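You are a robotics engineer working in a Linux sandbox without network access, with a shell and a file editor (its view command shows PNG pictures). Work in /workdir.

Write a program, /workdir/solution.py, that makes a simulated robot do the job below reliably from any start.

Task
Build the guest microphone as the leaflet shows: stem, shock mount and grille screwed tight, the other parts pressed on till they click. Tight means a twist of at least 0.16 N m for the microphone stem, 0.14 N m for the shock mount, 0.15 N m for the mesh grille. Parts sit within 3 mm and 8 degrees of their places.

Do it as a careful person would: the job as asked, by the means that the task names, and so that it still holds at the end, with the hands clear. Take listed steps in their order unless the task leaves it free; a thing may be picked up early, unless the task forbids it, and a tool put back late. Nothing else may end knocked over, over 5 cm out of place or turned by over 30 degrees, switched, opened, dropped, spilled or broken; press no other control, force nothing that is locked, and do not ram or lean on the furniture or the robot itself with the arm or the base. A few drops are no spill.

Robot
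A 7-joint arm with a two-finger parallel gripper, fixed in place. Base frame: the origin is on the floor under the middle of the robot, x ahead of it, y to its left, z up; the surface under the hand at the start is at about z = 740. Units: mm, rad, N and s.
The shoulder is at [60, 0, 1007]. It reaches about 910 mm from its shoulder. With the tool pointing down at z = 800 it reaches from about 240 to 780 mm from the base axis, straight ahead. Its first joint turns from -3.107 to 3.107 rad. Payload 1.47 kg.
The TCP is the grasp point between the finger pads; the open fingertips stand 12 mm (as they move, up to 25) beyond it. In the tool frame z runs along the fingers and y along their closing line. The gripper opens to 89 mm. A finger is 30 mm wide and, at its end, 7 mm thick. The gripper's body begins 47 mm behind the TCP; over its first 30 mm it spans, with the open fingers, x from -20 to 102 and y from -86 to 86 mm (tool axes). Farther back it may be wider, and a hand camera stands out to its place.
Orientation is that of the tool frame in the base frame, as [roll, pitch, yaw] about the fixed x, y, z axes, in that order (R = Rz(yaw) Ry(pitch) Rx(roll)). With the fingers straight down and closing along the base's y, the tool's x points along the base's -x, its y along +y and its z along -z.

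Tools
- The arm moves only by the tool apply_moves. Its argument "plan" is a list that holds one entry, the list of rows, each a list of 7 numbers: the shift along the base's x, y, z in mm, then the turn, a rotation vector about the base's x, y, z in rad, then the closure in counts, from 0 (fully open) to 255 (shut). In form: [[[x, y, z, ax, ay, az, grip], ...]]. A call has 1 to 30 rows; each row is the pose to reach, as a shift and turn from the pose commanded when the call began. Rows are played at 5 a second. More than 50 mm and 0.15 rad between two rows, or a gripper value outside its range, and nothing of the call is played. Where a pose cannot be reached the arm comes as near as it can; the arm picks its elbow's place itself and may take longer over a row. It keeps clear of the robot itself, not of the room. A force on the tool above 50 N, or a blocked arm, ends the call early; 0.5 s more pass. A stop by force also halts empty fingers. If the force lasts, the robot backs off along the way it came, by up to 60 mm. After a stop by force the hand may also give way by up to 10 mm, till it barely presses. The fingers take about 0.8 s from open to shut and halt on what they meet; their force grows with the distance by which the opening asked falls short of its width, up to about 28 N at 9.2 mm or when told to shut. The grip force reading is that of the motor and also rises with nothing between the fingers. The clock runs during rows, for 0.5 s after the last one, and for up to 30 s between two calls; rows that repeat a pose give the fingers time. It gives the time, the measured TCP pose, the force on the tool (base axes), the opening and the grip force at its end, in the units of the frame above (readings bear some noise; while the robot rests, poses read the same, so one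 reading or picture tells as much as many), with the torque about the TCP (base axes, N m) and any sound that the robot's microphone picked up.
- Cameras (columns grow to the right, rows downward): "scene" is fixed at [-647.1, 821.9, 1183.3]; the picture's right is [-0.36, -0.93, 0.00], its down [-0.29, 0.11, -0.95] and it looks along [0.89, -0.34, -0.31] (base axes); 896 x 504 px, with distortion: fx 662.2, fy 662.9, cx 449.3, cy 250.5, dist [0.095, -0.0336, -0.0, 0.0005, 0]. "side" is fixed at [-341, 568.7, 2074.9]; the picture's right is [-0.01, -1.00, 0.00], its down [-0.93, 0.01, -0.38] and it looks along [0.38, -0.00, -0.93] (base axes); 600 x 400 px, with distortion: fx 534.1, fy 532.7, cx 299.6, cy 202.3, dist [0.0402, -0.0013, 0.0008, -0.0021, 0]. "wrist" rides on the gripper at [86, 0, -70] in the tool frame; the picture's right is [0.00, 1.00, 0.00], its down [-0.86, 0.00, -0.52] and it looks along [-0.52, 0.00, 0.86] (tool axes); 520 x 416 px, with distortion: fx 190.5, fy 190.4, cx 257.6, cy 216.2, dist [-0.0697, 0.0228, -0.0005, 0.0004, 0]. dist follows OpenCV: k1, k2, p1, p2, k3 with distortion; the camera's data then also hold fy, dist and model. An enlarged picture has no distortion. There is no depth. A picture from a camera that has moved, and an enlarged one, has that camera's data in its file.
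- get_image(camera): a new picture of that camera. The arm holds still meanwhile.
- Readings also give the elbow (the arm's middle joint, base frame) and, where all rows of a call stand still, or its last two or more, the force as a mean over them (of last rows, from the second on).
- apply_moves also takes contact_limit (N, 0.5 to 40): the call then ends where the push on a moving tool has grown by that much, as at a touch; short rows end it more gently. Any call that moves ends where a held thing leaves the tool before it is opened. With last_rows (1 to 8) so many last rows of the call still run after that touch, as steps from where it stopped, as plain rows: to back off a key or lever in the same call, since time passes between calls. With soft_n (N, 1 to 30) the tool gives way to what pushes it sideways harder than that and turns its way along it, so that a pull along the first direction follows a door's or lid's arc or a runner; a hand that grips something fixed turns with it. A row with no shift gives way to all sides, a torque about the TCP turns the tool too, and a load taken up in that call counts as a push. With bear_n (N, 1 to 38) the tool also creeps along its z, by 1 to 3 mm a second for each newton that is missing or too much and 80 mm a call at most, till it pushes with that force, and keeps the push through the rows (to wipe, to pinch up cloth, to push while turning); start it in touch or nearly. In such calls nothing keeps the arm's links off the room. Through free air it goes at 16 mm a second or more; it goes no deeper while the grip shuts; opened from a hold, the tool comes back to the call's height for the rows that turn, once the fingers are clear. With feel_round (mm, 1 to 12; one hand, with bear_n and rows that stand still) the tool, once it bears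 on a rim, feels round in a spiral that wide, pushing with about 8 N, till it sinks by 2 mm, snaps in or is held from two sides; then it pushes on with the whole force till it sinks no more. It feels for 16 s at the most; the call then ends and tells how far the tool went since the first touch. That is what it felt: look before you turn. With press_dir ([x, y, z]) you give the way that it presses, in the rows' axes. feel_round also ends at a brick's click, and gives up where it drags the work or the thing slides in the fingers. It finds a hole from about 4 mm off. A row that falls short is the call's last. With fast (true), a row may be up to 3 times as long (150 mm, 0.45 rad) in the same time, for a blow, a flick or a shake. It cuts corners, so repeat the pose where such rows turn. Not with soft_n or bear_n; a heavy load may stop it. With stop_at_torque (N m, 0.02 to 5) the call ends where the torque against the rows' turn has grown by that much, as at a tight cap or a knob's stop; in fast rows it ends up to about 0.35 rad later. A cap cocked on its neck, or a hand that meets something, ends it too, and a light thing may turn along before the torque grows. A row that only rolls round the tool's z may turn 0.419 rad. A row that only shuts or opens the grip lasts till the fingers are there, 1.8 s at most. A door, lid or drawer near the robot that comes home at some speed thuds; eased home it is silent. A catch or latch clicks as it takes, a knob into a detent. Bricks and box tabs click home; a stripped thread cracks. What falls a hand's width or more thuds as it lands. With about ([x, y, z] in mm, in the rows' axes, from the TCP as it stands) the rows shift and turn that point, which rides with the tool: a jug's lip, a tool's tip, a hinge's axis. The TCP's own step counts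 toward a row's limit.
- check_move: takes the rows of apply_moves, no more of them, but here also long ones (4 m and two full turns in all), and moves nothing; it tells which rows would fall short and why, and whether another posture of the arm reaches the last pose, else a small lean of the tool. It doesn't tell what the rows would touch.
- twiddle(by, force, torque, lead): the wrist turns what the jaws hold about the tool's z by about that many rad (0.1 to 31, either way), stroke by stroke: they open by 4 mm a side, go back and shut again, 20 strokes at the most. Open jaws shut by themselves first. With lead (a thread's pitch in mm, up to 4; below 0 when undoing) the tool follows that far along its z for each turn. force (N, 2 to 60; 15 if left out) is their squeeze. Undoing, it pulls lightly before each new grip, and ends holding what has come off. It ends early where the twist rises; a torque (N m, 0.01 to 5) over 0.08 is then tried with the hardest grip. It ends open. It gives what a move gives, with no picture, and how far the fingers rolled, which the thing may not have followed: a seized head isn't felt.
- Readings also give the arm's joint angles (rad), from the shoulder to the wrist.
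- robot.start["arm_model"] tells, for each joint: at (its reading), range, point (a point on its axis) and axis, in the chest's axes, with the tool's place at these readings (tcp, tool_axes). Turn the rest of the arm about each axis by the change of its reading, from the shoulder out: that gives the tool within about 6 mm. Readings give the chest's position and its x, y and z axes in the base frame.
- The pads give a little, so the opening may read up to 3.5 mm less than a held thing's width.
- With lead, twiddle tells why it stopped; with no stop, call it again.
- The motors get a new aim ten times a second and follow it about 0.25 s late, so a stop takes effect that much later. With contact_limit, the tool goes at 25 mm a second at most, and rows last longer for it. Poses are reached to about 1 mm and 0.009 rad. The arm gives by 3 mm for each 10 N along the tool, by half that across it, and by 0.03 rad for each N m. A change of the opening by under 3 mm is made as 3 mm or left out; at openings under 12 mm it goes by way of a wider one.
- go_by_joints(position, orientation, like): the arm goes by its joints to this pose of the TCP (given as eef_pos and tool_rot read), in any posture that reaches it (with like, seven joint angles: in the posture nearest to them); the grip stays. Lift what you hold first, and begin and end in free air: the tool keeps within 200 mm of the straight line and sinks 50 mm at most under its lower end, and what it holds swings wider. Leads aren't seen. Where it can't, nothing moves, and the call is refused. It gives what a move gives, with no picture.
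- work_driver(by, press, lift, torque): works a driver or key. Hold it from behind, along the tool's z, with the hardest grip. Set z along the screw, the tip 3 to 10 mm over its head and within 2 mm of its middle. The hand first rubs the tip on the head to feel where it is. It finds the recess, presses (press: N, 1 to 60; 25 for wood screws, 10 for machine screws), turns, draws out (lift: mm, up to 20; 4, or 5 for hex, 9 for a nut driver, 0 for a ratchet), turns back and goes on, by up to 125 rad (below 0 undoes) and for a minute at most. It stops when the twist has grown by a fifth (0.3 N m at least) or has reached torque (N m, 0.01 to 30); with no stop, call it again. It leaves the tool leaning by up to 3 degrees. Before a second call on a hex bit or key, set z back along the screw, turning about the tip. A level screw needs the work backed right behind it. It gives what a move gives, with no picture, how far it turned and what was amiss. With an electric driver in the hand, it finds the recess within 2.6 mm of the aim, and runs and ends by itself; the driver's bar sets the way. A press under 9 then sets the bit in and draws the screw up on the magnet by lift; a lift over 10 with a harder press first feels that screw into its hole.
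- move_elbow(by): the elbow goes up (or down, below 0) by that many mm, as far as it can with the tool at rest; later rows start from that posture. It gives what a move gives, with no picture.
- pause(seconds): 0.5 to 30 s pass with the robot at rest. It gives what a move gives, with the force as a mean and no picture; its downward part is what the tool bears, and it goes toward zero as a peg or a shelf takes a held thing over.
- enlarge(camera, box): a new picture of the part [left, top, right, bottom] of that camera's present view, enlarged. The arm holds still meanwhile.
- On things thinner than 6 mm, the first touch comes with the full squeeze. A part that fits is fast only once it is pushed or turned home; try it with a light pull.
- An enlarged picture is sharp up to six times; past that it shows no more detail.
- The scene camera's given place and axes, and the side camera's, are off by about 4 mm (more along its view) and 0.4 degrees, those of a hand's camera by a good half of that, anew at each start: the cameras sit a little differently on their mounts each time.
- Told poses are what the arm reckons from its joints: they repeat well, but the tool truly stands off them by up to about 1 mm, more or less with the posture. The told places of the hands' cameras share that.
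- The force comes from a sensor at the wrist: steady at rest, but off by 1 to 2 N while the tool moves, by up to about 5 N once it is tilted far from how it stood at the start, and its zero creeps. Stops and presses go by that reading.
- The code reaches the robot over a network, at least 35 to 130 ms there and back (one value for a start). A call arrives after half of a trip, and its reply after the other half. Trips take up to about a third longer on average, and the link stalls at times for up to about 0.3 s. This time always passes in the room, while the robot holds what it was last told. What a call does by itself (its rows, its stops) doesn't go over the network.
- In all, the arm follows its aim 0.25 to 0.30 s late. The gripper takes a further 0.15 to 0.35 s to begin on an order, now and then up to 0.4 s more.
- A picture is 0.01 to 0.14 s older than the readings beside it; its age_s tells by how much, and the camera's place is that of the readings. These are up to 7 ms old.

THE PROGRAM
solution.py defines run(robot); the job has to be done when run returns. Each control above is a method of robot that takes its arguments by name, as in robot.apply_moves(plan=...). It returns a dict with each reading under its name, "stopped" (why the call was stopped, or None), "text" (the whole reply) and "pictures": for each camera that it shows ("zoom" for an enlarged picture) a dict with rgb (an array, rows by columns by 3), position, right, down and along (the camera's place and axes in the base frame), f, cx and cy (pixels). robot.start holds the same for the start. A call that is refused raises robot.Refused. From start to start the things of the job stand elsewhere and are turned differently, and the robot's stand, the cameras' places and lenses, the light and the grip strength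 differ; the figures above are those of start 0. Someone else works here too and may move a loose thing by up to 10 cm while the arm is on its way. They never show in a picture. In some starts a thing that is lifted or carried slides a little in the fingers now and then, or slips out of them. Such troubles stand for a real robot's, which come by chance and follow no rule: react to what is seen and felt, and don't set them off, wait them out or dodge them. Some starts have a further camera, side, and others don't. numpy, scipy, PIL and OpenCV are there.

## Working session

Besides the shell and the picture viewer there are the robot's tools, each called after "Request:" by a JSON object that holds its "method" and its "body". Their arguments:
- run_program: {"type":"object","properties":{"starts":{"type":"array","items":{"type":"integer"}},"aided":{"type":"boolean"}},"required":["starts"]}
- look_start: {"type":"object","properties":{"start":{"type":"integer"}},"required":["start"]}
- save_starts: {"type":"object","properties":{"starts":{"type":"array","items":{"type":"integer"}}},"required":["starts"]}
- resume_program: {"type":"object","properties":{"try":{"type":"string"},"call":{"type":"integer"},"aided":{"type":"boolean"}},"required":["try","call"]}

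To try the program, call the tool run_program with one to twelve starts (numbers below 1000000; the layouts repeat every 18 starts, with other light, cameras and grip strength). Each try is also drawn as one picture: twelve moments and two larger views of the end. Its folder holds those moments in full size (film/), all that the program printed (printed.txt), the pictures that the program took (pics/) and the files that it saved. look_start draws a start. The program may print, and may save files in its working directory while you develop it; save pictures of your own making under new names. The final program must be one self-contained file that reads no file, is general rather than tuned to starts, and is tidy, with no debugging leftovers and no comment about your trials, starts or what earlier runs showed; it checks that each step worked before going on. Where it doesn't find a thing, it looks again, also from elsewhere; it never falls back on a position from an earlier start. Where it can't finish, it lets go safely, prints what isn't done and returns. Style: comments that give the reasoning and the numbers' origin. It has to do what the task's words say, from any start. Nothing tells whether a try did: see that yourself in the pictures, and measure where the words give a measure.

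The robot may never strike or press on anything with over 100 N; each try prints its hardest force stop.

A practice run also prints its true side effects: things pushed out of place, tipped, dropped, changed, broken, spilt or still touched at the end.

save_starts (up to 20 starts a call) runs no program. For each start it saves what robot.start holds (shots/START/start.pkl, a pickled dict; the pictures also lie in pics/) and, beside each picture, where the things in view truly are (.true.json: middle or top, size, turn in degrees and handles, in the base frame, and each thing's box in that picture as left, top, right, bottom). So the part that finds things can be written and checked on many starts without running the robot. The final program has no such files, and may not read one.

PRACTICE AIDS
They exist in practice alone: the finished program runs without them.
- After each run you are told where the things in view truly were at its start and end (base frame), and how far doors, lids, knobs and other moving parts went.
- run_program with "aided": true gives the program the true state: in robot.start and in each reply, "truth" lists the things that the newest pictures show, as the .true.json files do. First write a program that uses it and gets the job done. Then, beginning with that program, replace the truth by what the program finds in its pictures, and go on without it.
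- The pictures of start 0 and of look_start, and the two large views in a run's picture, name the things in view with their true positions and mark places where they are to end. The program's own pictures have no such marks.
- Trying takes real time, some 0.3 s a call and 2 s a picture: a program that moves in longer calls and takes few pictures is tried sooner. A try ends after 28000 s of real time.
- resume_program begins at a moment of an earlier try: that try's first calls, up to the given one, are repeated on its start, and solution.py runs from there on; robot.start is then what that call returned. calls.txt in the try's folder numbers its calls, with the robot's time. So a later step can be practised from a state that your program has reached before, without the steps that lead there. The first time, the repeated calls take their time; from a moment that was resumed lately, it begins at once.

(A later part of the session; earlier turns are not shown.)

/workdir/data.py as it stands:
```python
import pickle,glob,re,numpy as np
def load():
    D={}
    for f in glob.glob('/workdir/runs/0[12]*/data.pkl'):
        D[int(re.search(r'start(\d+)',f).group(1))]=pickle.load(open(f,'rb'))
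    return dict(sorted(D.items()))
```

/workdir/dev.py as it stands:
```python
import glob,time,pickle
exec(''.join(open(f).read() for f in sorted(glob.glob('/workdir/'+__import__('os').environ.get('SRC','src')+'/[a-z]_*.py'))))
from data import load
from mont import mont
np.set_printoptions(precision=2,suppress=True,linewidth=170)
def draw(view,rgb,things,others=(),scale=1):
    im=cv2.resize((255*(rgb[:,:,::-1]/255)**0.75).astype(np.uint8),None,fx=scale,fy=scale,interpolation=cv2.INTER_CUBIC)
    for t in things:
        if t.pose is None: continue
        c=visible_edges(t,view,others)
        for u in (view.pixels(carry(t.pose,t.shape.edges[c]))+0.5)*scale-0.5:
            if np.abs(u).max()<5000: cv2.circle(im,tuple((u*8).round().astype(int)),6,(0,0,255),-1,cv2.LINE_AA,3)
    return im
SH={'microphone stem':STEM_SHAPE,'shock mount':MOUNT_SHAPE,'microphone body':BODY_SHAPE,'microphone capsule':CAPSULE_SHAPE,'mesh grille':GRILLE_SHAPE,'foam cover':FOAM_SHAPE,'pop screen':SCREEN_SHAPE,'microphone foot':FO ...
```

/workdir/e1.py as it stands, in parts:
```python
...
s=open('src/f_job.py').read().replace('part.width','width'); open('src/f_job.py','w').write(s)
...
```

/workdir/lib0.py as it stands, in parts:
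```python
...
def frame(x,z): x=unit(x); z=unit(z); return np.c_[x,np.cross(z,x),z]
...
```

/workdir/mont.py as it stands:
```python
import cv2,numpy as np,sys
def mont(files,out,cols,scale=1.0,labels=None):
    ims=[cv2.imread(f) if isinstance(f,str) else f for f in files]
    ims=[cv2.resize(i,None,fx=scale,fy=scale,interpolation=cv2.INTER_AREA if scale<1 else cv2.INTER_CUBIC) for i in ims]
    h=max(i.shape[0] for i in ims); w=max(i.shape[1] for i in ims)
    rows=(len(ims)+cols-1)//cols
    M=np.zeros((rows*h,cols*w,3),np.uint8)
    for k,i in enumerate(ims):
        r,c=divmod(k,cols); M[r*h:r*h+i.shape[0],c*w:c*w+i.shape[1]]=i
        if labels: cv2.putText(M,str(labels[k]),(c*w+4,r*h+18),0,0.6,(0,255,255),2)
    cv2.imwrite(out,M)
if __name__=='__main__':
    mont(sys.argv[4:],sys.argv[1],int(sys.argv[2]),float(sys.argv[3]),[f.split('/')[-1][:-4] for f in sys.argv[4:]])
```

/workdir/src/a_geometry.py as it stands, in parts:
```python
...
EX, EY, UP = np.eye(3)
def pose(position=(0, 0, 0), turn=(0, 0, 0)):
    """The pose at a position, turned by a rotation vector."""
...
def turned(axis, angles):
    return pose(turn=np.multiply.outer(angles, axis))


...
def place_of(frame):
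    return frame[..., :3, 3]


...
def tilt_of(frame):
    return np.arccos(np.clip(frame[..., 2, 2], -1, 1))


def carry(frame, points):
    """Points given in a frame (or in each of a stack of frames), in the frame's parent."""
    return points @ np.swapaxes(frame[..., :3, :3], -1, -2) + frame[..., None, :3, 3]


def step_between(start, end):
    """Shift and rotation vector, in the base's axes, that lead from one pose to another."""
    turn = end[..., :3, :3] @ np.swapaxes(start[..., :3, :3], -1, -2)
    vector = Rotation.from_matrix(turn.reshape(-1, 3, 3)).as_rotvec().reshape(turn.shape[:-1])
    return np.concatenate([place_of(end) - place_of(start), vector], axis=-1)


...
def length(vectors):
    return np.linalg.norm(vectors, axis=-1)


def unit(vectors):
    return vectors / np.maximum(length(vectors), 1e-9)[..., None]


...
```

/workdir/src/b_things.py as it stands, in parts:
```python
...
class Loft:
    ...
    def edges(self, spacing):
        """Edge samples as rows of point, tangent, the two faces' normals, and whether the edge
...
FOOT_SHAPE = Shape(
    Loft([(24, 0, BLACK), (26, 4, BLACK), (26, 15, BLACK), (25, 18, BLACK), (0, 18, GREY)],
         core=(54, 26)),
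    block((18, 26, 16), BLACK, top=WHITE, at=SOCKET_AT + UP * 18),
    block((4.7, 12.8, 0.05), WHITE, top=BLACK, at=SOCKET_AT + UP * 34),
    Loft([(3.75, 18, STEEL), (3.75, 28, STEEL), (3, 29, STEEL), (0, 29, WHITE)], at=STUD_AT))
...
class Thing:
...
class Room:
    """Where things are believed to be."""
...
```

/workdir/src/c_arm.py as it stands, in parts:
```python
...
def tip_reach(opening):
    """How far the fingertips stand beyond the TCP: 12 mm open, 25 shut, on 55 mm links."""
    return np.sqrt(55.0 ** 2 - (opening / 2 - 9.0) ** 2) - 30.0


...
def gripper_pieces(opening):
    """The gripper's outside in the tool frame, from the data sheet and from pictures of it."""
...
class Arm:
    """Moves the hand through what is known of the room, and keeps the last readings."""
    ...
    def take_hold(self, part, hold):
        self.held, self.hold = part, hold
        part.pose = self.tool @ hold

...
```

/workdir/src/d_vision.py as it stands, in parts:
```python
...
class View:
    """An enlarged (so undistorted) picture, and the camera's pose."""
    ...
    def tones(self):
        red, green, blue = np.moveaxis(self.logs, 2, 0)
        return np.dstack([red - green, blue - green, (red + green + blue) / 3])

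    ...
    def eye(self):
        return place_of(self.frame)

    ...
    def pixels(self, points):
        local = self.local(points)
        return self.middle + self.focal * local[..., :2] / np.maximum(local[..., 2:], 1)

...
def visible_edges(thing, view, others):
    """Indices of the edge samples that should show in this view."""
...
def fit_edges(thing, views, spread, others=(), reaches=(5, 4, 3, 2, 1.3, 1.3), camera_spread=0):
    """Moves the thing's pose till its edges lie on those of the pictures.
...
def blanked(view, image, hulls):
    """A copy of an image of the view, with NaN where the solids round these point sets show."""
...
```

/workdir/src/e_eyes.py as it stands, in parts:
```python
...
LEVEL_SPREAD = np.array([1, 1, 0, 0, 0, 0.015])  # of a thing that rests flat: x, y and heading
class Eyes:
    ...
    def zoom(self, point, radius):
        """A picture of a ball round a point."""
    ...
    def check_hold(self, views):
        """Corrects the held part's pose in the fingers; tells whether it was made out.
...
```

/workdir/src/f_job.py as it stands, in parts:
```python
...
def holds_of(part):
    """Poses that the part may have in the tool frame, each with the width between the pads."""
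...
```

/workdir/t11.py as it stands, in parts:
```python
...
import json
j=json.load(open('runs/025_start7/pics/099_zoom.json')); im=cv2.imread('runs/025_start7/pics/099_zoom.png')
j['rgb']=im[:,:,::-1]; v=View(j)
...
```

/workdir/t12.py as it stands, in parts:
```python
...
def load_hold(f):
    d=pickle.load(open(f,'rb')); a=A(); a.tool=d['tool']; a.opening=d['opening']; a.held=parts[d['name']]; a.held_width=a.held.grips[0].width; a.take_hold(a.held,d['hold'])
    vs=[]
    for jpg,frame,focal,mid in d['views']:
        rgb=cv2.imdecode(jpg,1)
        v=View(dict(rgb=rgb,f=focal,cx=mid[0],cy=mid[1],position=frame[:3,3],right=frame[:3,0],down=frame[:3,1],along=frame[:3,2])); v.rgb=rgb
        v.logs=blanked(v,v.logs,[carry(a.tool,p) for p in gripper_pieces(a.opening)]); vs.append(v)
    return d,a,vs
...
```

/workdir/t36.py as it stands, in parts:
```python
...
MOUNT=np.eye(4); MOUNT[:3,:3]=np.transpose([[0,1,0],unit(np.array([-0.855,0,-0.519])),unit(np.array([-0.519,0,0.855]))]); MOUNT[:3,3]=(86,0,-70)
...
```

Request:
{"method": "run_program", "body": {"starts": [300,301,302,303,304,305]}}

```text
start 300: the program ran to its end; ended at 754 s after 468 calls; force stops 0; side effects: none; picture: runs/068_start300/film.png
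truly, at the start (base frame, mm): microphone stem middle [89.0, 588.0, 759.0], turned 74.0 degrees; shock mount middle [192.0, 658.0, 768.0], turned 91.0 degrees; microphone body middle [309.0, 368.0, 767.0], turned 144.0 degrees; microphone capsule middle [173.0, 440.0, 757.0], turned -60.0 degrees; mesh grille middle [450.0, 334.0, 769.0], turned 7.0 degrees; foam cover middle [354.0, 281.0, 775.0], turned -67.0 degrees; pop screen middle [110.0, 704.0, 857.0], turned -45.0 degrees; green work board middle [244.0, 499.0, 751.0], turned -45.0 degrees; microphone foot middle [272.0, 527.0, 763.0], turned -45.0 degrees
truly, at the end (base frame, mm): microphone stem middle [293.0, 507.0, 799.0], turned 174.0 degrees; shock mount middle [293.0, 507.0, 846.0], turned 92.0 degrees; microphone body middle [293.0, 507.0, 890.0], turned -33.0 degrees; microphone capsule middle [293.0, 507.0, 940.0], turned -72.0 degrees; mesh grille middle [293.0, 507.0, 945.0], turned 43.0 degrees; foam cover middle [293.0, 507.0, 954.0], turned -54.0 degrees; pop screen middle [240.0, 562.0, 876.0], turned -46.0 degrees; microphone foot middle [273.0, 528.0, 763.0], turned -46.0 degrees; green work board middle [244.0, 499.0, 751.0], turned -45.0 degrees; guest microphone leaflet middle [521.0, 726.0, 873.0], turned -47.0 degrees
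mesh grille: the fingers touched something on the way down
The microphone is built.

start 301: the program ran to its end; ended at 960 s after 613 calls; force stops 0; side effects: none; picture: runs/068_start301/film.png
truly, at the start (base frame, mm): microphone stem middle [78.0, 511.0, 759.0], turned 78.0 degrees; shock mount middle [125.0, 675.0, 768.0], turned -60.0 degrees; microphone body middle [305.0, 390.0, 767.0], turned -25.0 degrees; microphone capsule middle [303.0, 465.0, 757.0], turned -47.0 degrees; mesh grille middle [233.0, 235.0, 767.0], turned 120.0 degrees; foam cover middle [441.0, 424.0, 774.0], turned -128.0 degrees; pop screen middle [39.0, 704.0, 857.0], turned -45.0 degrees
truly, at the end (base frame, mm): microphone stem middle [221.0, 508.0, 799.0], turned -29.0 degrees; shock mount middle [221.0, 508.0, 846.0], turned -53.0 degrees; microphone body middle [221.0, 508.0, 890.0], turned -6.0 degrees; microphone capsule middle [221.0, 508.0, 940.0], turned -37.0 degrees; mesh grille middle [221.0, 508.0, 945.0], turned 125.0 degrees; foam cover middle [221.0, 508.0, 954.0], turned -105.0 degrees; pop screen middle [168.0, 562.0, 876.0], turned -45.0 degrees; microphone foot middle [201.0, 528.0, 763.0], turned -45.0 degrees; green work board middle [173.0, 499.0, 751.0], turned -45.0 degrees; guest microphone leaflet middle [380.0, 784.0, 873.0], turned -57.0 degrees
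mesh grille: it has shifted in the fingers
mesh grille: it is not to be seen on its place
mesh grille: it is nowhere in sight
The microphone is built.

start 302: the program ran to its end; ended at 824 s after 499 calls; force stops 0; side effects: none; picture: runs/068_start302/film.png
truly, at the start (base frame, mm): microphone stem middle [319.0, 285.0, 759.0], turned -150.0 degrees; shock mount middle [303.0, 425.0, 768.0], turned -60.0 degrees; microphone body middle [244.0, 167.0, 767.0], turned 175.0 degrees; microphone capsule middle [297.0, 190.0, 757.0], turned 68.0 degrees; mesh grille middle [470.0, -30.0, 769.0], turned -16.0 degrees; foam cover middle [332.0, -50.0, 775.0], turned 32.0 degrees; pop screen middle [425.0, 470.0, 857.0], turned -90.0 degrees; microphone foot middle [415.0, 230.0, 763.0], turned -90.0 degrees; green work board middle [375.0, 230.0, 751.0], turned -90.0 degrees; guest microphone leaflet middle [723.0, 176.0, 873.0], turned -98.0 degrees
truly, at the end (base frame, mm): microphone stem middle [415.0, 202.0, 799.0], turned -58.0 degrees; shock mount middle [415.0, 202.0, 846.0], turned -81.0 degrees; microphone body middle [415.0, 202.0, 890.0], turned 164.0 degrees; microphone capsule middle [415.0, 202.0, 940.0], turned 53.0 degrees; mesh grille middle [415.0, 202.0, 945.0], turned 10.0 degrees; foam cover middle [415.0, 202.0, 954.0], turned 36.0 degrees; pop screen middle [416.0, 278.0, 876.0], turned -92.0 degrees; microphone foot middle [415.0, 230.0, 763.0], turned -91.0 degrees; green work board middle [375.0, 231.0, 751.0], turned -90.0 degrees; guest microphone leaflet middle [723.0, 176.0, 873.0], turned -98.0 degrees
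shock mount: the fingers closed to 0 mm instead of on it
foam cover: the pads no longer feel it
The microphone is built.

start 303: the program ran to its end; ended at 692 s after 448 calls; force stops 0; side effects: none; picture: runs/068_start303/film.png
truly, at the start (base frame, mm): microphone stem middle [218.0, 381.0, 759.0], turned -97.0 degrees; shock mount middle [61.0, 447.0, 768.0], turned -86.0 degrees; microphone body middle [374.0, 328.0, 767.0], turned 42.0 degrees; microphone capsule middle [424.0, 426.0, 757.0], turned 152.0 degrees; mesh grille middle [320.0, 171.0, 769.0], turned 143.0 degrees; foam cover middle [469.0, 380.0, 775.0], turned -129.0 degrees; pop screen middle [110.0, 633.0, 857.0], turned -45.0 degrees; green work board middle [244.0, 428.0, 751.0], turned -45.0 degrees; microphone foot middle [272.0, 456.0, 763.0], turned -45.0 degrees
truly, at the end (base frame, mm): microphone stem middle [292.0, 435.0, 799.0], turned 129.0 degrees; shock mount middle [292.0, 435.0, 846.0], turned -117.0 degrees; microphone body middle [292.0, 435.0, 890.0], turned -23.0 degrees; microphone capsule middle [292.0, 435.0, 940.0], turned 167.0 degrees; mesh grille middle [292.0, 435.0, 945.0], turned 172.0 degrees; foam cover middle [292.0, 435.0, 954.0], turned -108.0 degrees; pop screen middle [239.0, 490.0, 876.0], turned -47.0 degrees; microphone foot middle [273.0, 455.0, 763.0], turned -46.0 degrees; green work board middle [244.0, 428.0, 751.0], turned -45.0 degrees; guest microphone leaflet middle [535.0, 573.0, 873.0], turned -52.0 degrees
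microphone stem: it slipped out of the fingers
The microphone is built.

start 304: the program ran to its end; ended at 650 s after 419 calls; force stops 0; side effects: none; picture: runs/068_start304/film.png
truly, at the start (base frame, mm): microphone stem middle [155.0, 540.0, 759.0], turned -116.0 degrees; shock mount middle [124.0, 456.0, 768.0], turned -22.0 degrees; microphone body middle [458.0, 405.0, 767.0], turned -115.0 degrees; microphone capsule middle [209.0, 440.0, 757.0], turned -24.0 degrees; mesh grille middle [450.0, 321.0, 769.0], turned -118.0 degrees; foam cover middle [537.0, 270.0, 772.0], turned 37.0 degrees; pop screen middle [145.0, 668.0, 857.0], turned -45.0 degrees
truly, at the end (base frame, mm): microphone stem middle [328.0, 471.0, 799.0], turned 159.0 degrees; shock mount middle [328.0, 471.0, 846.0], turned -43.0 degrees; microphone body middle [328.0, 471.0, 890.0], turned -29.0 degrees; microphone capsule middle [328.0, 471.0, 940.0], turned -43.0 degrees; mesh grille middle [328.0, 471.0, 945.0], turned -90.0 degrees; foam cover middle [328.0, 471.0, 954.0], turned 66.0 degrees; pop screen middle [275.0, 526.0, 876.0], turned -45.0 degrees; microphone foot middle [309.0, 491.0, 763.0], turned -45.0 degrees; green work board middle [280.0, 463.0, 751.0], turned -45.0 degrees; guest microphone leaflet middle [556.0, 622.0, 873.0], turned -36.0 degrees
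The microphone is built.

start 305: the program ran to its end; ended at 700 s after 437 calls; force stops 0; side effects: none; picture: runs/068_start305/film.png
truly, at the start (base frame, mm): microphone stem middle [70.0, 604.0, 759.0], turned -150.0 degrees; shock mount middle [221.0, 721.0, 766.0], turned -68.0 degrees; microphone body middle [176.0, 434.0, 767.0], turned 119.0 degrees; microphone capsule middle [404.0, 509.0, 757.0], turned 112.0 degrees; mesh grille middle [433.0, 392.0, 769.0], turned -39.0 degrees; foam cover middle [414.0, 203.0, 769.0], turned -58.0 degrees; pop screen middle [110.0, 704.0, 857.0], turned -45.0 degrees
truly, at the end (base frame, mm): microphone stem middle [291.0, 507.0, 799.0], turned 2.0 degrees; shock mount middle [291.0, 507.0, 846.0], turned -106.0 degrees; microphone body middle [291.0, 507.0, 890.0], turned -37.0 degrees; microphone capsule middle [291.0, 507.0, 940.0], turned 136.0 degrees; mesh grille middle [291.0, 507.0, 945.0], turned -13.0 degrees; foam cover middle [291.0, 507.0, 954.0], turned -32.0 degrees; pop screen middle [238.0, 561.0, 876.0], turned -45.0 degrees; microphone foot middle [272.0, 527.0, 763.0], turned -46.0 degrees; green work board middle [244.0, 498.0, 751.0], turned -45.0 degrees; guest microphone leaflet middle [534.0, 706.0, 873.0], turned -30.0 degrees
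The microphone is built.
```

```bash
cd /workdir; ls runs/068_start301; head -c 600 runs/068_start301/calls.txt; echo; cat runs/068_start301/printed.txt; wc -l runs/068_start301/calls.txt; ls runs/068_start301/film; ls runs/068_start301/pics | grep png | tr '\n' ' ' | sed 's/_zoom.png//g'
```

```text
calls.txt
film
film.png
pics
printed.txt
solution.py
1 0.2 s check_move
2 1.1 s move_elbow
3 6.3 s apply_moves
4 6.4 s enlarge
5 6.5 s enlarge
6 6.6 s check_move
7 8.4 s apply_moves
8 8.5 s enlarge
9 8.6 s enlarge
10 8.7 s check_move
11 10.7 s apply_moves
12 10.8 s enlarge
13 10.8 s enlarge
14 11.0 s check_move
15 13.0 s apply_moves
16 13.0 s enlarge
17 13.1 s enlarge
18 36.9 s check_move
19 37.8 s move_elbow
20 41.0 s apply_moves
21 41.0 s enlarge
22 41.2 s check_move
23 42.1 s move_elbow
24 45.7 s apply_moves
25 45.7 s enlarge
26 45.9 s check_move
27 50.7 s apply_moves
28 52.9 s apply_moves
29 53.0 s enlarge
30 53.2 s check_move
31 54.1 s move
mesh grille: it has shifted in the fingers
mesh grille: it is not to be seen on its place
mesh grille: it is nowhere in sight
The microphone is built.
613 runs/068_start301/calls.txt
00_0s.png
01_42s.png
02_101s.png
03_134s.png
04_170s.png
05_242s.png
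06_300s.png
07_416s.png
08_514s.png
09_657s.png
10_908s.png
11_960s.png
000_scene.png 000_side.png 000_wrist.png 005 006 009 010 013 014 018 019 024 029 034 039 043 048 053 058 070 071 072 074 075 092 141 145 148 152 157 168 169 170 172 173 219 222 225 228 234 246 247 248 250 251 263 267 271 274 278 288 289 290 292 293 305 308 311 314 318 329 330 331 336 337 338 340 341 356 362 363 366 367 370 371 374 375 379 382 385 388 389 392 393 396 397 400 401 406 409 412 415 416 419 420 423 424 427 428 434 435 438 439 442 443 446 447 453 454 457 458 461 462 465 466 469 474 478 482 483 486 487 490 491 494 495 499 503 506 510 513 516 520 529 530 531 534 535 575 578 581 584 589 596 599 600 601 603 604 613 619 622 626 629 633 643 644 645 647 648 661 
```

View /workdir/runs/068_start301/film.png

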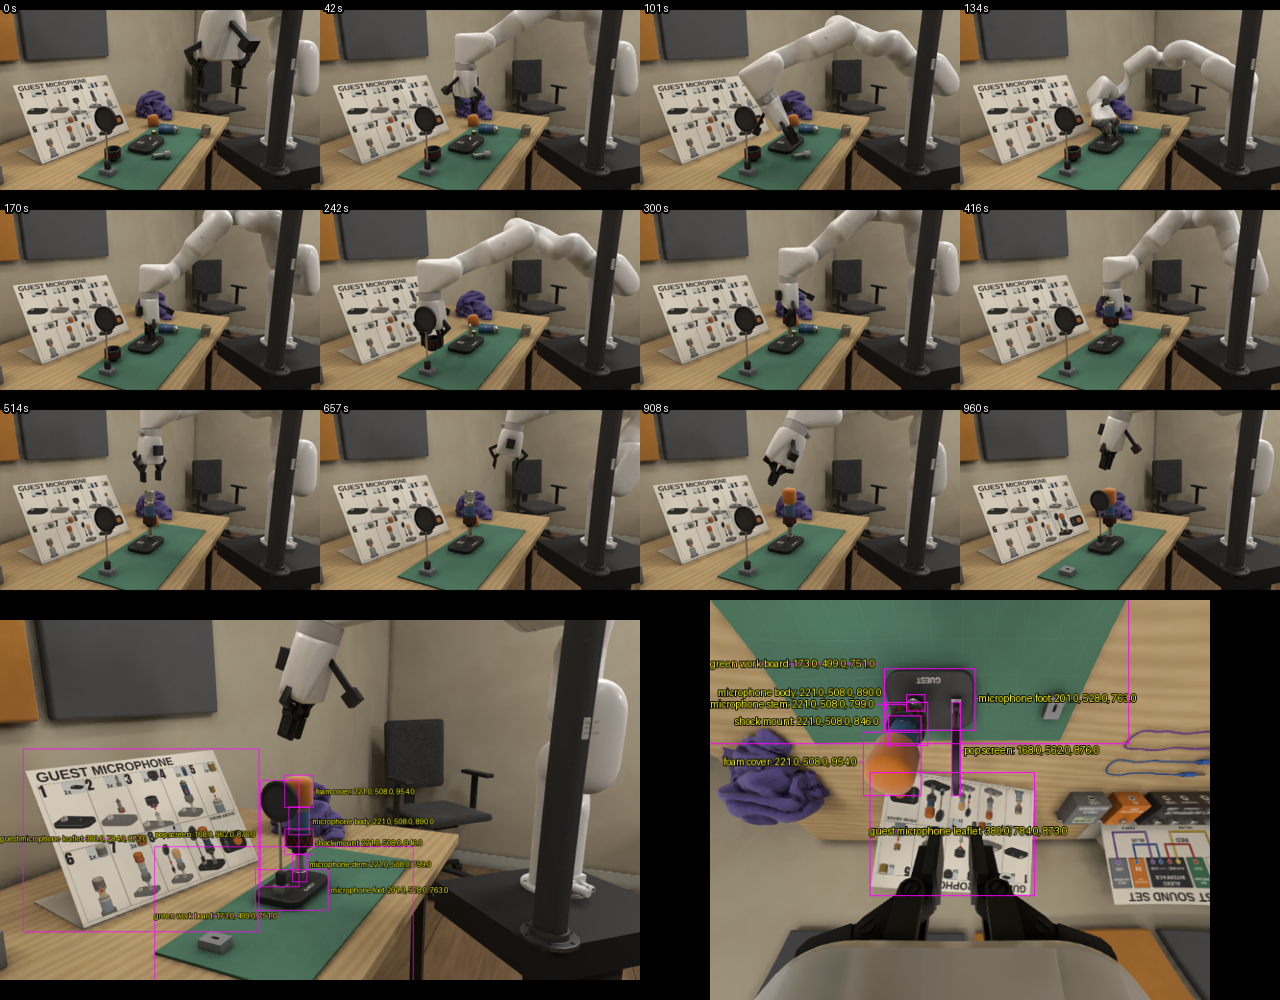

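```bash
cd /workdir && P=runs/068_start301/pics; python mont.py v/m.jpg 5 0.6 $(for n in 318 329 330 336 337 340 341 356 379 382 385 406 409 412 469 499 503 506 529 534; do echo $P/${n}_zoom.png; done) && sed -n '300,345p' runs/068_start301/calls.txt | tr '\n' ';'
```

```text
300 480.9 s enlarge;301 481.0 s enlarge;302 481.3 s enlarge;303 483.5 s apply_moves;304 483.6 s enlarge;305 483.6 s enlarge;306 484.9 s apply_moves;307 486.1 s apply_moves;308 488.3 s apply_moves;309 490.3 s apply_moves;310 492.9 s apply_moves;311 503.2 s apply_moves;312 505.8 s apply_moves;313 507.2 s apply_moves;314 508.4 s apply_moves;315 509.8 s apply_moves;316 511.2 s apply_moves;317 511.4 s check_move;318 513.2 s apply_moves;319 513.2 s enlarge;320 514.5 s apply_moves;321 516.9 s apply_moves;322 517.0 s check_move;323 519.6 s apply_moves;324 519.7 s enlarge;325 519.8 s enlarge;326 520.0 s check_move;327 521.8 s apply_moves;328 521.8 s enlarge;329 521.9 s enlarge;330 522.1 s check_move;331 524.1 s apply_moves;332 524.1 s enlarge;333 524.2 s enlarge;334 524.4 s check_move;335 526.4 s apply_moves;336 526.4 s enlarge;337 526.5 s enlarge;338 544.9 s check_move;339 546.9 s apply_moves;340 546.9 s enlarge;341 547.2 s check_move;342 550.0 s apply_moves;343 550.0 s enlarge;344 550.3 s check_move;345 552.5 s apply_moves;
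```

View /workdir/v/m.jpg

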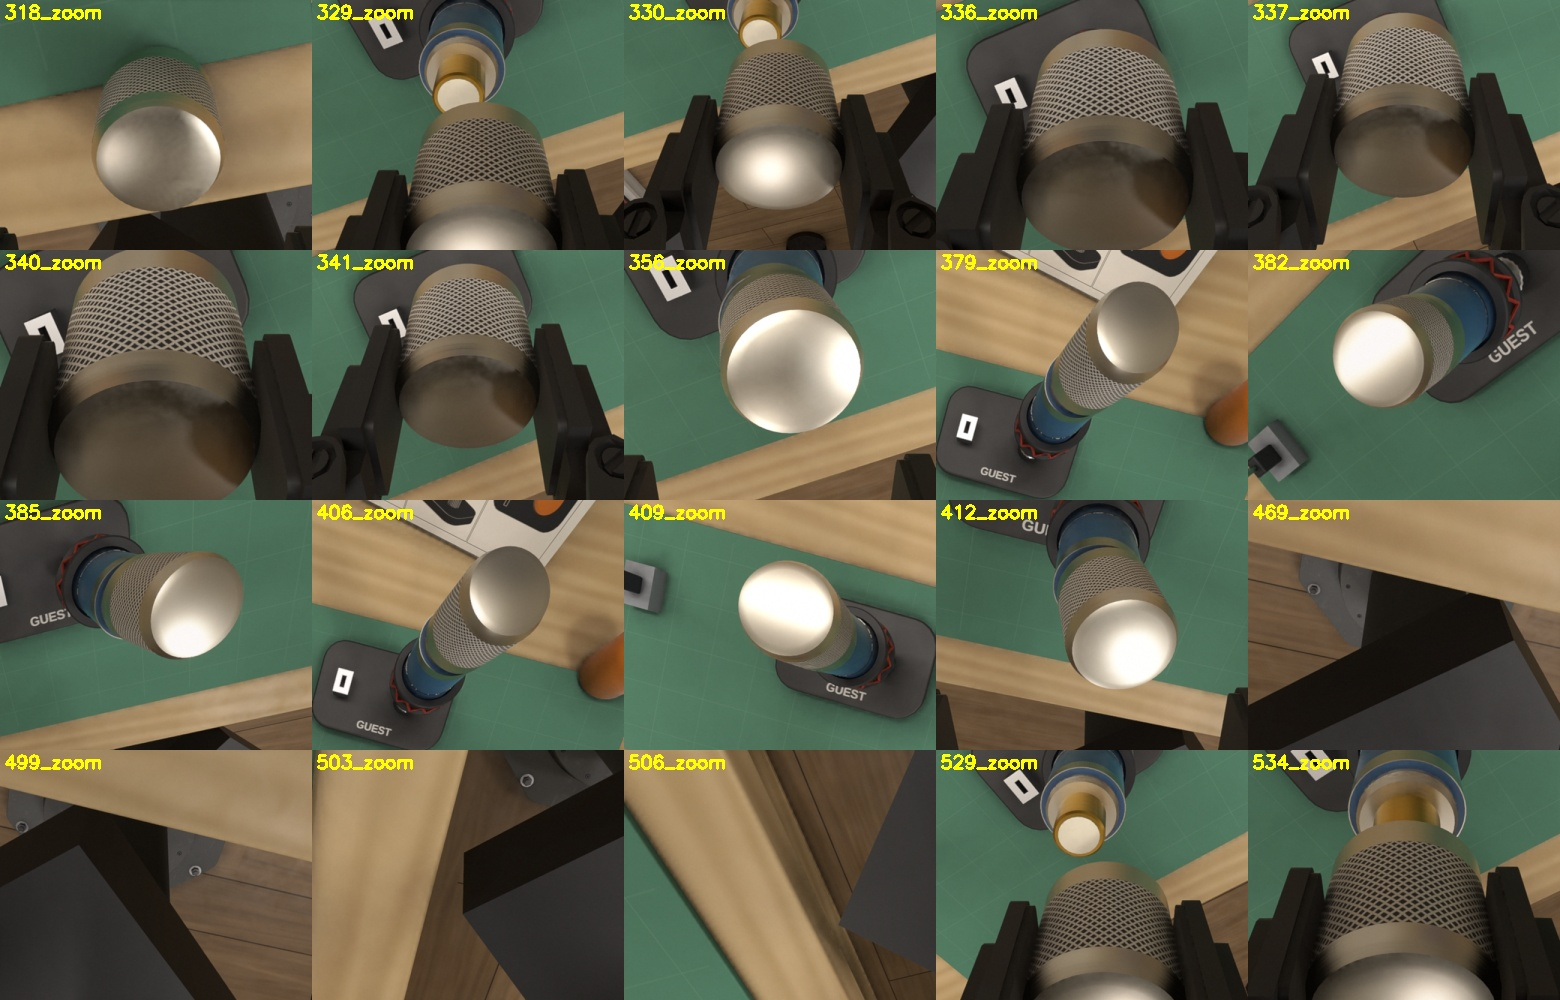

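```bash
cd /workdir && sed -n 1,25p t36.py | cut -c1-200; cat > t43.py <<'E'
from t36 import *
import types
def rd(f):
    j=json.load(open(f[:-4]+'.json')); j['rgb']=cv2.imread(f)[:,:,::-1].copy(); return j
class Run:
    def __init__(s,d,near,foot):
        s.d=d; zs=sorted(glob.glob(d+'/pics/*zoom.png'))
        vs=[View(rd(g)) for g in zs[:8]]
        s.tint=np.median(np.concatenate([v.tones[v.green] for v in vs]),0)
        s.corr=np.eye(4)
        t=Thing('f',FOOT_SHAPE,pose=pose((*foot[:2],746),UP*np.radians(foot[2])))
        fit=fit_edges(t,[s.view(n,89) for n in near],5*LEVEL_SPREAD,[],(8,6,4,3,2,2,1.3,1.3),camera_spread=2.5)
        s.corr=fit.correction; s.foot=t.pose; print('corr',place_of(s.corr),fit.support)
    def view(s,n,opening):
        j=rd(f'{s.d}/pics/{n:03d}_zoom.png'); v=View(j,s.tint); v.rgb=j['rgb']; v.tool=v.frame@inv(MOUNT); v.frame=v.frame@s.corr
        v.logs=blanked(v,v.logs,[carry(v.tool,p) for p in gripper_pieces(opening)]); return v
def draw(v,things,others=()):
    im=(255*(v.rgb[:,:,::-1]/255)**0.75).astype(np.uint8).copy(); im[~np.isfinite(v.logs[...,0])]//=2
    for t,c in zip(things,[(0,0,255),(255,0,0),(0,255,0)]):
        k=visible_edges(t,v,others)
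        for u in v.pixels(carry(t.pose,t.shape.edges[k])):
            if np.abs(u).max()<5000: cv2.circle(im,tuple((u*8).round().astype(int)),10,c,-1,cv2.LINE_AA,3)
    return im
if __name__=='__main__':
    R=Run('runs/068_start301',[24,29,34,39],(202,527,-45))
    for n in (318,329,336,340,356): 
        v=R.view(n,42); print(n,place_of(v.tool).round(1),np.degrees(np.pi-tilt_of(v.tool)).round(1))
    room=Room(); part=room.parts[4]
    vs=[R.view(n,42.2) for n in (329,330)]
    arm=Arm.__new__(Arm); arm.tool=vs[0].tool; arm.opening=42.2; arm.held_width=43
    hold=pose(UP*(tip_reach(43)-12))@turned(EY,tilt_of(arm.tool))@pose(-UP*26)
    arm.take_hold(part,hold); e=Eyes.__new__(Eyes); e.arm=arm; e.room=room
    t0=copy(part); import t36
    g=Eyes.check_hold.__globals__; fe=g['fit_edges']; log=[]
    def spy(t,*a,**k):
        r=fe(t,*a,**k); log.append((round(r.support,2),r.count)); return r
    g['fit_edges']=spy
    print(e.check_hold(vs),step_between(hold,arm.hold).round(2),log[:12],max(log))
    cv2.imwrite('v/m.jpg',np.hstack([draw(v,[t0,part]) for v in vs]))
E
python t43.py
```

```text
"""replay of first surveys: python t36.py RUNGLOB [verbose part]"""
from dev import *
import json,os,re,sys
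def vec(s): return np.array([float(x) for x in re.split(r'[ ,]+',s.strip()) if x])
MOUNT=np.eye(4); MOUNT[:3,:3]=np.transpose([[0,1,0],unit(np.array([-0.855,0,-0.519])),unit(np.array([-0.519,0,0.855]))]); MOUNT[:3,3]=(86,0,-70)
class A: held=None
def setup(d,first=0):
    T=open(d+'/log.txt').read()
    corr=pose(vec(re.search(r'correction \[(.*?)\]',T)[1])[:3])
    head=T[:T.index('correction')]
    truth={}
    for m in re.finditer(r'  = (.*?) c=\[(.*?)\] tilt=[\d.]+(?: err=\[(.*?)\] true tilt=(\d+))?(?: yaw=(.*?)/)?',head):
        if m[3]: truth[m[1]]=(vec(m[2])-vec(m[3]),int(m[4]),m[5])
    views=[]
    for f in sorted(glob.glob(d+'/pics/*zoom.png'))[first:]:
        j=json.load(open(f[:-4]+'.json'))
        if j['f']>400: break
        j['rgb']=cv2.imread(f)[:,:,::-1]; v=View(j); v.rgb=j['rgb']
        tool=v.frame@inv(MOUNT); v.frame=v.frame@corr
        v.logs=blanked(v,v.logs,[carry(tool,p) for p in gripper_pieces(89)]); views.append(v)
    views=views[-8:]
    e=Eyes.__new__(Eyes); e.room=Room(); e.arm=A(); e.correction=corr
    e.room.board.pose=green_patch(views)[0]
    e.tint=np.median(np.concatenate([v.tones[v.green] for v in views]),0)
    for v in views: v.tint=e.tint
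corr [ 1.26 -0.1  -3.94] 0.6551618371193167
318 [218.9 226.2 860.7] 10.1
329 [ 223.6  497.7 1044.9] 0.6
336 [ 222.   498.1 1053.6] 25.0
340 [ 215.6  505.8 1020.3] 25.6
356 [ 212.   503.6 1030.2] 0.0
True [-24.27  -0.16  16.77   0.    -0.43   0.  ] [(np.float64(0.28), 130), (np.float64(0.31), 61), (np.float64(0.38), 42), (np.float64(0.22), 67), (np.float64(0.31), 40), (np.float64(0.09), 65), (np.float64(0.34), 36), (np.float64(0.22), 72), (np.float64(0.38), 58), (np.float64(0.2), 70), (np.float64(0.3), 42), (np.float64(0.07), 71)] (np.float64(0.64), 52)
```

View /workdir/v/m.jpg

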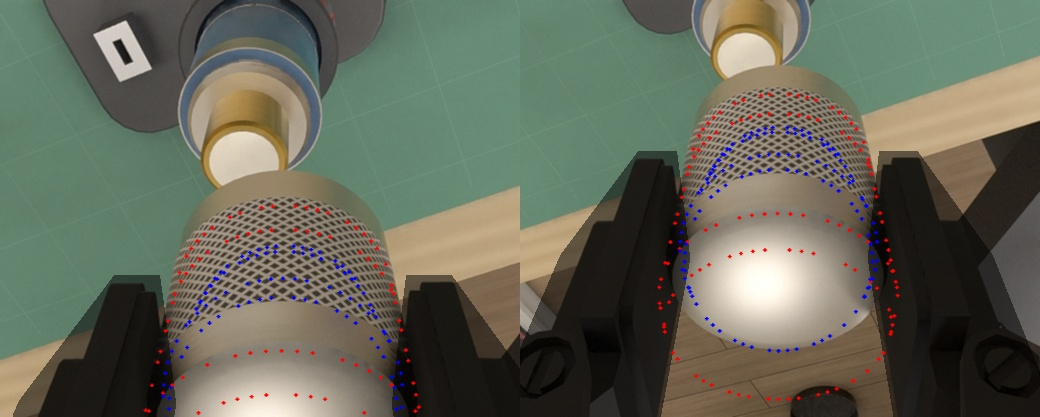

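```bash
cd /workdir && cat > t44.py <<'E'
from t43 import *
R=Run('runs/068_start301',[24,29,34,39],(202,527,-45))
room=Room(); part=room.parts[4]
vs=[R.view(n,42.2) for n in (329,330)]
tool=vs[0].tool
hold=pose(UP*(tip_reach(43)-12))@turned(EY,tilt_of(tool))@pose(-UP*26)
ims=[]
for dz in (0,4,7,10,13,16):
    t=Thing('g',part.shape,pose=tool@pose(UP*dz)@hold)
    ws=list(map(copy,vs))
    for w in ws: w.frame=inv(tool)@w.frame
    t.pose=inv(tool)@t.pose
    f=fit_edges(t,ws,(2.5,0.4,2.5,0.004,0.008,0.004))
    print(dz,round(f.support,2),f.count,step_between(hold,t.pose).round(2))
    t.pose=tool@t.pose
    if dz in (10,13): ims.append(np.hstack([draw(v,[t]) for v in vs]))
cv2.imwrite('v/m.jpg',np.vstack(ims))
print([ (place_of(h).round(1),np.degrees(np.pi-tilt_of(h)).round()) for h,w in holds_of(part)][:8])
v=R.view(318,59); print(place_of(v.tool))
E
python t44.py
```

```text
corr [ 1.26 -0.1  -3.94] 0.6551618371193167
0 0.28 130 [-2.8   0.08  0.19 -0.   -0.    0.  ]
4 0.26 143 [-0.09  0.02  1.69 -0.   -0.   -0.  ]
7 0.44 156 [ 2.42 -0.11  8.87  0.    0.   -0.  ]
10 0.44 156 [ 2.29 -0.1   9.04  0.    0.   -0.  ]
13 0.43 158 [ 2.12 -0.06  9.24  0.    0.   -0.  ]
16 0.44 161 [ 2.06 -0.06  9.41  0.    0.   -0.  ]
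[(array([-0. ,  0. , 37.6]), np.float64(0.0)), (array([-0. ,  0. , 41.6]), np.float64(0.0)), (array([-0. ,  0. , 41.1]), np.float64(0.0)), (array([-0. ,  0. , 45.1]), np.float64(0.0)), (array([-0. ,  0. , 44.6]), np.float64(0.0)), (array([-0. ,  0. , 48.6]), np.float64(0.0)), (array([-0. ,  0. , 47.1]), np.float64(0.0)), (array([-0. ,  0. , 51.1]), np.float64(0.0))]
[218.87 226.15 860.67]
```

View /workdir/v/m.jpg

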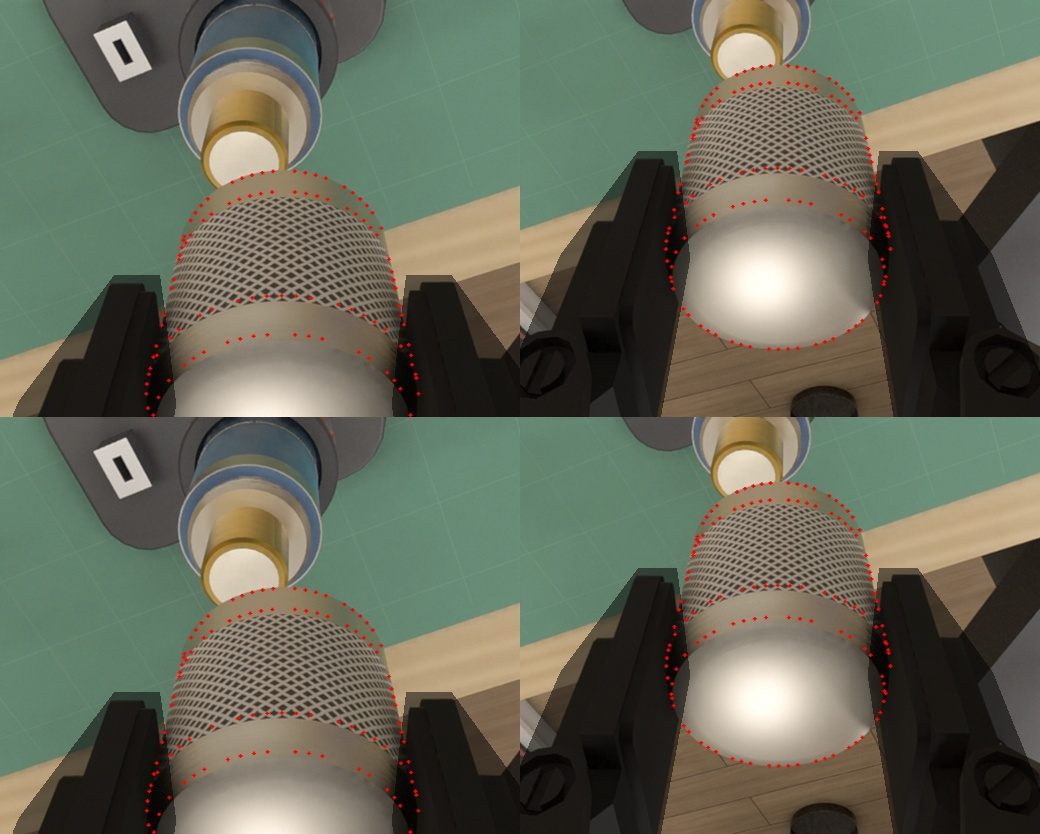

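```bash
cd /workdir && ls t2[5-9].py; cat t26.py | cut -c1-220 | head -40; grep -h "^  hold" runs/0[4-6]*/log.txt | python -c "
import sys,re,numpy as np
n=0
for l in sys.stdin:
    m=re.search(r'moved \[(.*?)\]',l); v=np.array(m[1].split(),float); n+=1
    if np.linalg.norm(v[3:])>6 or 'False' in l: print(re.sub(' +',' ',l.strip())[:190])
print(n)" | tail -25; ls runs/*/o/*_hold.pkl | wc -l
```

```text
t25.py
t26.py
t27.py
t28.py
t29.py
from t12 import *
fs=[f for f in sorted(glob.glob('runs/0[2-9]*/o/*_hold.pkl')) if not 31<=int(f[5:8])<=39 and int(f[5:8])>=int(sys.argv[2])][int(sys.argv[1])::2]
n=0
for f in fs:
    d,a,vs=load_hold(f); p=a.held; tr=d['truth']
    if tr is None: continue
    e=Eyes.__new__(Eyes); e.arm=a; del sups[:]
    e0=(p.centre-tr['centre'])@a.tool[:3,:3]; r=e.check_hold(vs); e1=(p.centre-tr['centre'])@a.tool[:3,:3]; n+=1
    m=(step_between(d['hold'],a.hold)*[1,1,1,57,57,57]); t=np.degrees(tilt_of(p.pose))
    if abs(m[4])>3 or length(m[:3])>4 or length(e1)>4.5 or abs(t-tr['tilt'])>3.5 or not r:
        print(f[5:-9].replace('start','').replace('/o/',' '),d['name'][-7:],int(r),f'{sups[0]:.2f} {np.nanmax(sups[1:]):.2f}',m[[0,2,4]].round(1),e0.round(0),e1.round(1),f"{t:.0f}/{tr['tilt']}",flush=True)
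print(n)
hold True H0=0.29 H1=0.66 pic 591 moved [-17.93 -1.4 16.84 0.27 -6.7 -0.12] pop screen c=[176.3 564.4 925.5] tilt=6.6 err=[-0.7 -2.6 0.5] true tilt=6 yaw=-47.1/-47.0 tool err [ 1.9 -1.4 -1.3
hold True H0=0.57 H1=0.71 pic 292 moved [-10.91 -0.18 0.28 0.01 -14.28 -0. ] mesh grille c=[ 458.2 102.8 1018. ] tilt=14.3 err=[-4.8 0.8 -1. ] true tilt=1 tool err [-4.8 0.2 1. ]
hold True H0=0.49 H1=0.65 pic 316 moved [ -8.13 0.1 -1.13 -0.02 -11.17 -0.01] mesh grille c=[ 503.3 -107.6 836.6] tilt=11.7 err=[-3.7 6.4 -3.4] true tilt=10 tool err [-8. -0.3 1.5]
hold True H0=0.55 H1=0.70 pic 361 moved [-10.8 -0.09 1.39 0.03 -14.57 0. ] mesh grille c=[ 458.5 100. 1016.7] tilt=14.8 err=[-5.5 -3. -1.3] true tilt=0 tool err [-6.2 0.7 1.3]
hold False H0=0.06 H1=0.29 pic 415 moved [0. 0. 0. 0. 0. 0.] foam cover c=[ 256.9 543.1 1040.8] tilt=0.1 err=[-101.1 147.1 265.8] true tilt=0 tool err [ 163. -72. -266.]
hold False H0=0.11 H1=0.20 pic 419 moved [0. 0. 0. 0. 0. 0.] foam cover c=[ 256.8 543.4 1080.7] tilt=0.2 err=[-101.2 147.4 305.7] true tilt=0 tool err [ 162.9 -72.2 -306. ]
hold False H0=0.00 H1=0.20 pic 296 moved [0. 0. 0. 0. 0. 0.] microphone body c=[329.7 357.8 863.3] tilt=0.2 err=[-70.3 26.8 6.3] true tilt=19 tool err [-35.6 -0.8 -66.6]
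hold True H0=0.38 H1=0.62 pic 87 moved [ 0.12 -0.1 -4.26 -0. -7.03 0.01] microphone stem c=[256.4 472. 822.8] tilt=7.1 err=[0.4 0. 1.8] true tilt=7 tool err [ 1.7 0.3 -0.6]
hold False H0=0.10 H1=0.24 pic 353 moved [0. 0. 0. 0. 0. 0.] foam cover c=[332.1 -50.5 854.2] tilt=0.5 err=[ 1.1 -0.5 79.2] true tilt=0 tool err [ 1. 0.5 -79.2]
hold True H0=0.41 H1=0.66 pic 57 moved [-3.85 -0.41 0.39 -0.03 -6.16 -0.07] microphone stem c=[325.9 458.5 850.4] tilt=6.2 err=[-0.1 -0.5 1.4] true tilt=7 tool err [ 1.3 0.5 -0.5]
1281
1650
```

```bash
cd /workdir && grep -n "def load_hold" -A16 t12.py | cut -c1-220; head -5 t12.py | cut -c1-200; cat dev.py | head
```

```text
10:def load_hold(f):
11-    d=pickle.load(open(f,'rb')); a=A(); a.tool=d['tool']; a.opening=d['opening']; a.held=parts[d['name']]; a.held_width=a.held.grips[0].width; a.take_hold(a.held,d['hold'])
12-    vs=[]
13-    for jpg,frame,focal,mid in d['views']:
14-        rgb=cv2.imdecode(jpg,1)
15-        v=View(dict(rgb=rgb,f=focal,cx=mid[0],cy=mid[1],position=frame[:3,3],right=frame[:3,0],down=frame[:3,1],along=frame[:3,2])); v.rgb=rgb
16-        v.logs=blanked(v,v.logs,[carry(a.tool,p) for p in gripper_pieces(a.opening)]); vs.append(v)
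17-    return d,a,vs
18-if __name__=='__main__':
19-  for f in sorted(glob.glob('runs/0[23]*/o/*_hold.pkl')):
20-    d,a,vs=load_hold(f)
21-    if len(sys.argv)>1 and sys.argv[1] not in d['name']: continue
22-    e=Eyes.__new__(Eyes); e.arm=a; del sups[:]; p=a.held; tr=d['truth']
23-    e0=(p.centre-tr['centre'])@a.tool[:3,:3]
24-    r=e.check_hold(vs)
25-    print(f[5:-9].replace('start','').replace('/o/',' '),d['name'][-7:],int(r),f'{sups[0]:.2f} {np.nanmax(sups[1:]):.2f}',(step_between(d['hold'],a.hold)*[1,1,1,57,57,57])[[0,1,2,4]].round(1),e0.round(1),((p.centre-tr
from dev import *
import sys
_fe=fit_edges; sups=[]
def fit_edges(*a,**k):
    r=_fe(*a,**k); sups.append(r[0]); return r
import glob,time,pickle
exec(''.join(open(f).read() for f in sorted(glob.glob('/workdir/'+__import__('os').environ.get('SRC','src')+'/[a-z]_*.py'))))
from data import load
from mont import mont
np.set_printoptions(precision=2,suppress=True,linewidth=170)
def draw(view,rgb,things,others=(),scale=1):
    im=cv2.resize((255*(rgb[:,:,::-1]/255)**0.75).astype(np.uint8),None,fx=scale,fy=scale,interpolation=cv2.INTER_CUBIC)
    for t in things:
        if t.pose is None: continue
        c=visible_edges(t,view,others)
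```

```bash
cd /workdir && sed -n 1,9p t12.py | cut -c1-200; cat > t45.py <<'E'
"""check_hold with a disturbed belief: python t45.py PART EVERY [moves]"""
from t12 import *
from multiprocessing import Pool
MOVES={'0':(0,0),'s6':(6,0),'s9':(9,0),'s12':(12,0),'w.12':(0,.12),'w-.12':(3,-.12),'w.3':(2,.3),'w-.3':(5,-.3)}
def one(f):
    d,a,vs=load_hold(f); p=a.held; tr=d['truth']
    if tr is None or length(p.centre-tr['centre'])>16: return []
    e=Eyes.__new__(Eyes); e.arm=a
    # the true hold: the believed one, shifted onto the true centre in the fingers' plane
    off=(tr['centre']-p.centre)@a.tool[:3,:3]
    if abs(np.degrees(tilt_of(p.pose))-tr['tilt'])>2.5: return []
    ref=pose(off*(1,0,1)*(length(off)>5))@d['hold']; out=[]
    down=unit((-UP@a.tool[:3,:3])*(1,0,1)); pad=UP*(tip_reach(a.opening)-10)
    for k in keys:
        s,w=MOVES[k]
        a.take_hold(p,pose(-down*s)@pose(pad,EY*w)@pose(-pad)@ref)
        t0=time.process_time(); r=e.check_hold(vs)
        err=(p.centre-tr['centre']); sw=np.degrees(step_between(ref,a.hold)[4])
        out.append((f[5:-9],k,r,round(float(length(err[:2])),1),round(float(err[2]),1),round(float(sw),1),time.process_time()-t0))
    return out
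keys=sys.argv[3].split(',') if len(sys.argv)>3 else list(MOVES)
if __name__=='__main__':
    fs=[f for f in sorted(glob.glob('runs/0[4-6]*/o/*_hold.pkl')) if int(f[5:8]) in (40,41) or int(f[5:8])>=55]
    fs=[f for f in fs if sys.argv[1] in pickle.load(open(f,'rb'))['name']][::int(sys.argv[2])]
    R=[r for o in Pool(2).map(one,fs,1) for r in o]
    for k in keys:
        g=[r for r in R if r[1]==k]
        bad=[r for r in g if r[2] and (r[3]>5 or abs(r[4])>6 or abs(r[5])>4)]
        print(k,len(g),'unseen',sum(not r[2] for r in g),'wrong',len(bad),'big swing',sum(abs(r[5])>9 for r in bad),'lat',np.percentile([r[3] for r in g],[50,90]).round(1),'cpu %.1f'%np.mean([r[6] for r in g]),[r[3:6] for r in bad[:4]])
E
time OMP_NUM_THREADS=1 python t45.py grille 3
```

```text
from dev import *
import sys
_fe=fit_edges; sups=[]
def fit_edges(*a,**k):
    r=_fe(*a,**k); sups.append(r[0]); return r
import dev; dev.fit_edges=fit_edges
class A: 
    def take_hold(s,p,h): s.hold=h; p.pose=s.tool@h
parts={p.name:p for p in make_parts()}
Still running in the background as job /tmp/bash_jobs.1000/6e6f0fbe58c6 (pid 30335).
```

```bash
tail -9 /tmp/bash_jobs.1000/6e6f0fbe58c6/stdout; tail -4 /tmp/bash_jobs.1000/6e6f0fbe58c6/stderr
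```

```text
parts={p.name:p for p in make_parts()}
0 55 unseen 0 wrong 0 big swing 0 lat [1.  1.6] cpu 0.3 []
s6 55 unseen 0 wrong 23 big swing 16 lat [ 1.6 16.9] cpu 3.7 [(14.2, -7.6, -32.2), (17.4, -7.4, -32.4), (17.4, -9.7, 1.3), (15.3, -0.8, -35.9)]
s9 55 unseen 0 wrong 25 big swing 24 lat [ 1.9 16.1] cpu 3.8 [(14.2, -6.8, -32.3), (17.6, -5.8, -33.7), (18.6, -5.6, -37.2), (13.5, -0.1, -35.5)]
s12 55 unseen 0 wrong 40 big swing 38 lat [13.1 15.1] cpu 5.0 [(14.1, -6.2, -31.9), (15.7, -3.0, -33.7), (13.7, -5.9, -32.4), (13.6, -6.5, -32.7)]
w.12 55 unseen 0 wrong 50 big swing 26 lat [ 9.6 19. ] cpu 3.1 [(1.4, 0.5, 6.9), (17.7, -18.1, -30.8), (0.5, 1.2, 9.3), (17.7, -9.0, -30.0)]
w-.12 55 unseen 0 wrong 52 big swing 26 lat [ 5.6 20. ] cpu 3.4 [(14.4, -7.0, -29.1), (23.5, -5.8, -41.7), (10.4, 3.0, -9.5), (3.8, -0.5, -7.1)]
w.3 55 unseen 0 wrong 55 big swing 55 lat [13.1 17.5] cpu 6.9 [(9.9, -5.5, 52.6), (13.3, -6.6, -17.2), (12.6, -6.4, 52.6), (12.0, -6.7, 52.4)]
w-.3 55 unseen 0 wrong 55 big swing 55 lat [ 3.5 17.9] cpu 2.0 [(16.1, -8.8, -28.0), (5.5, -0.2, -17.7), (10.6, 6.7, -16.1), (3.3, -0.2, -17.5)]

real	13m13.235s
user	25m51.810s
sys	0m0.416s
```

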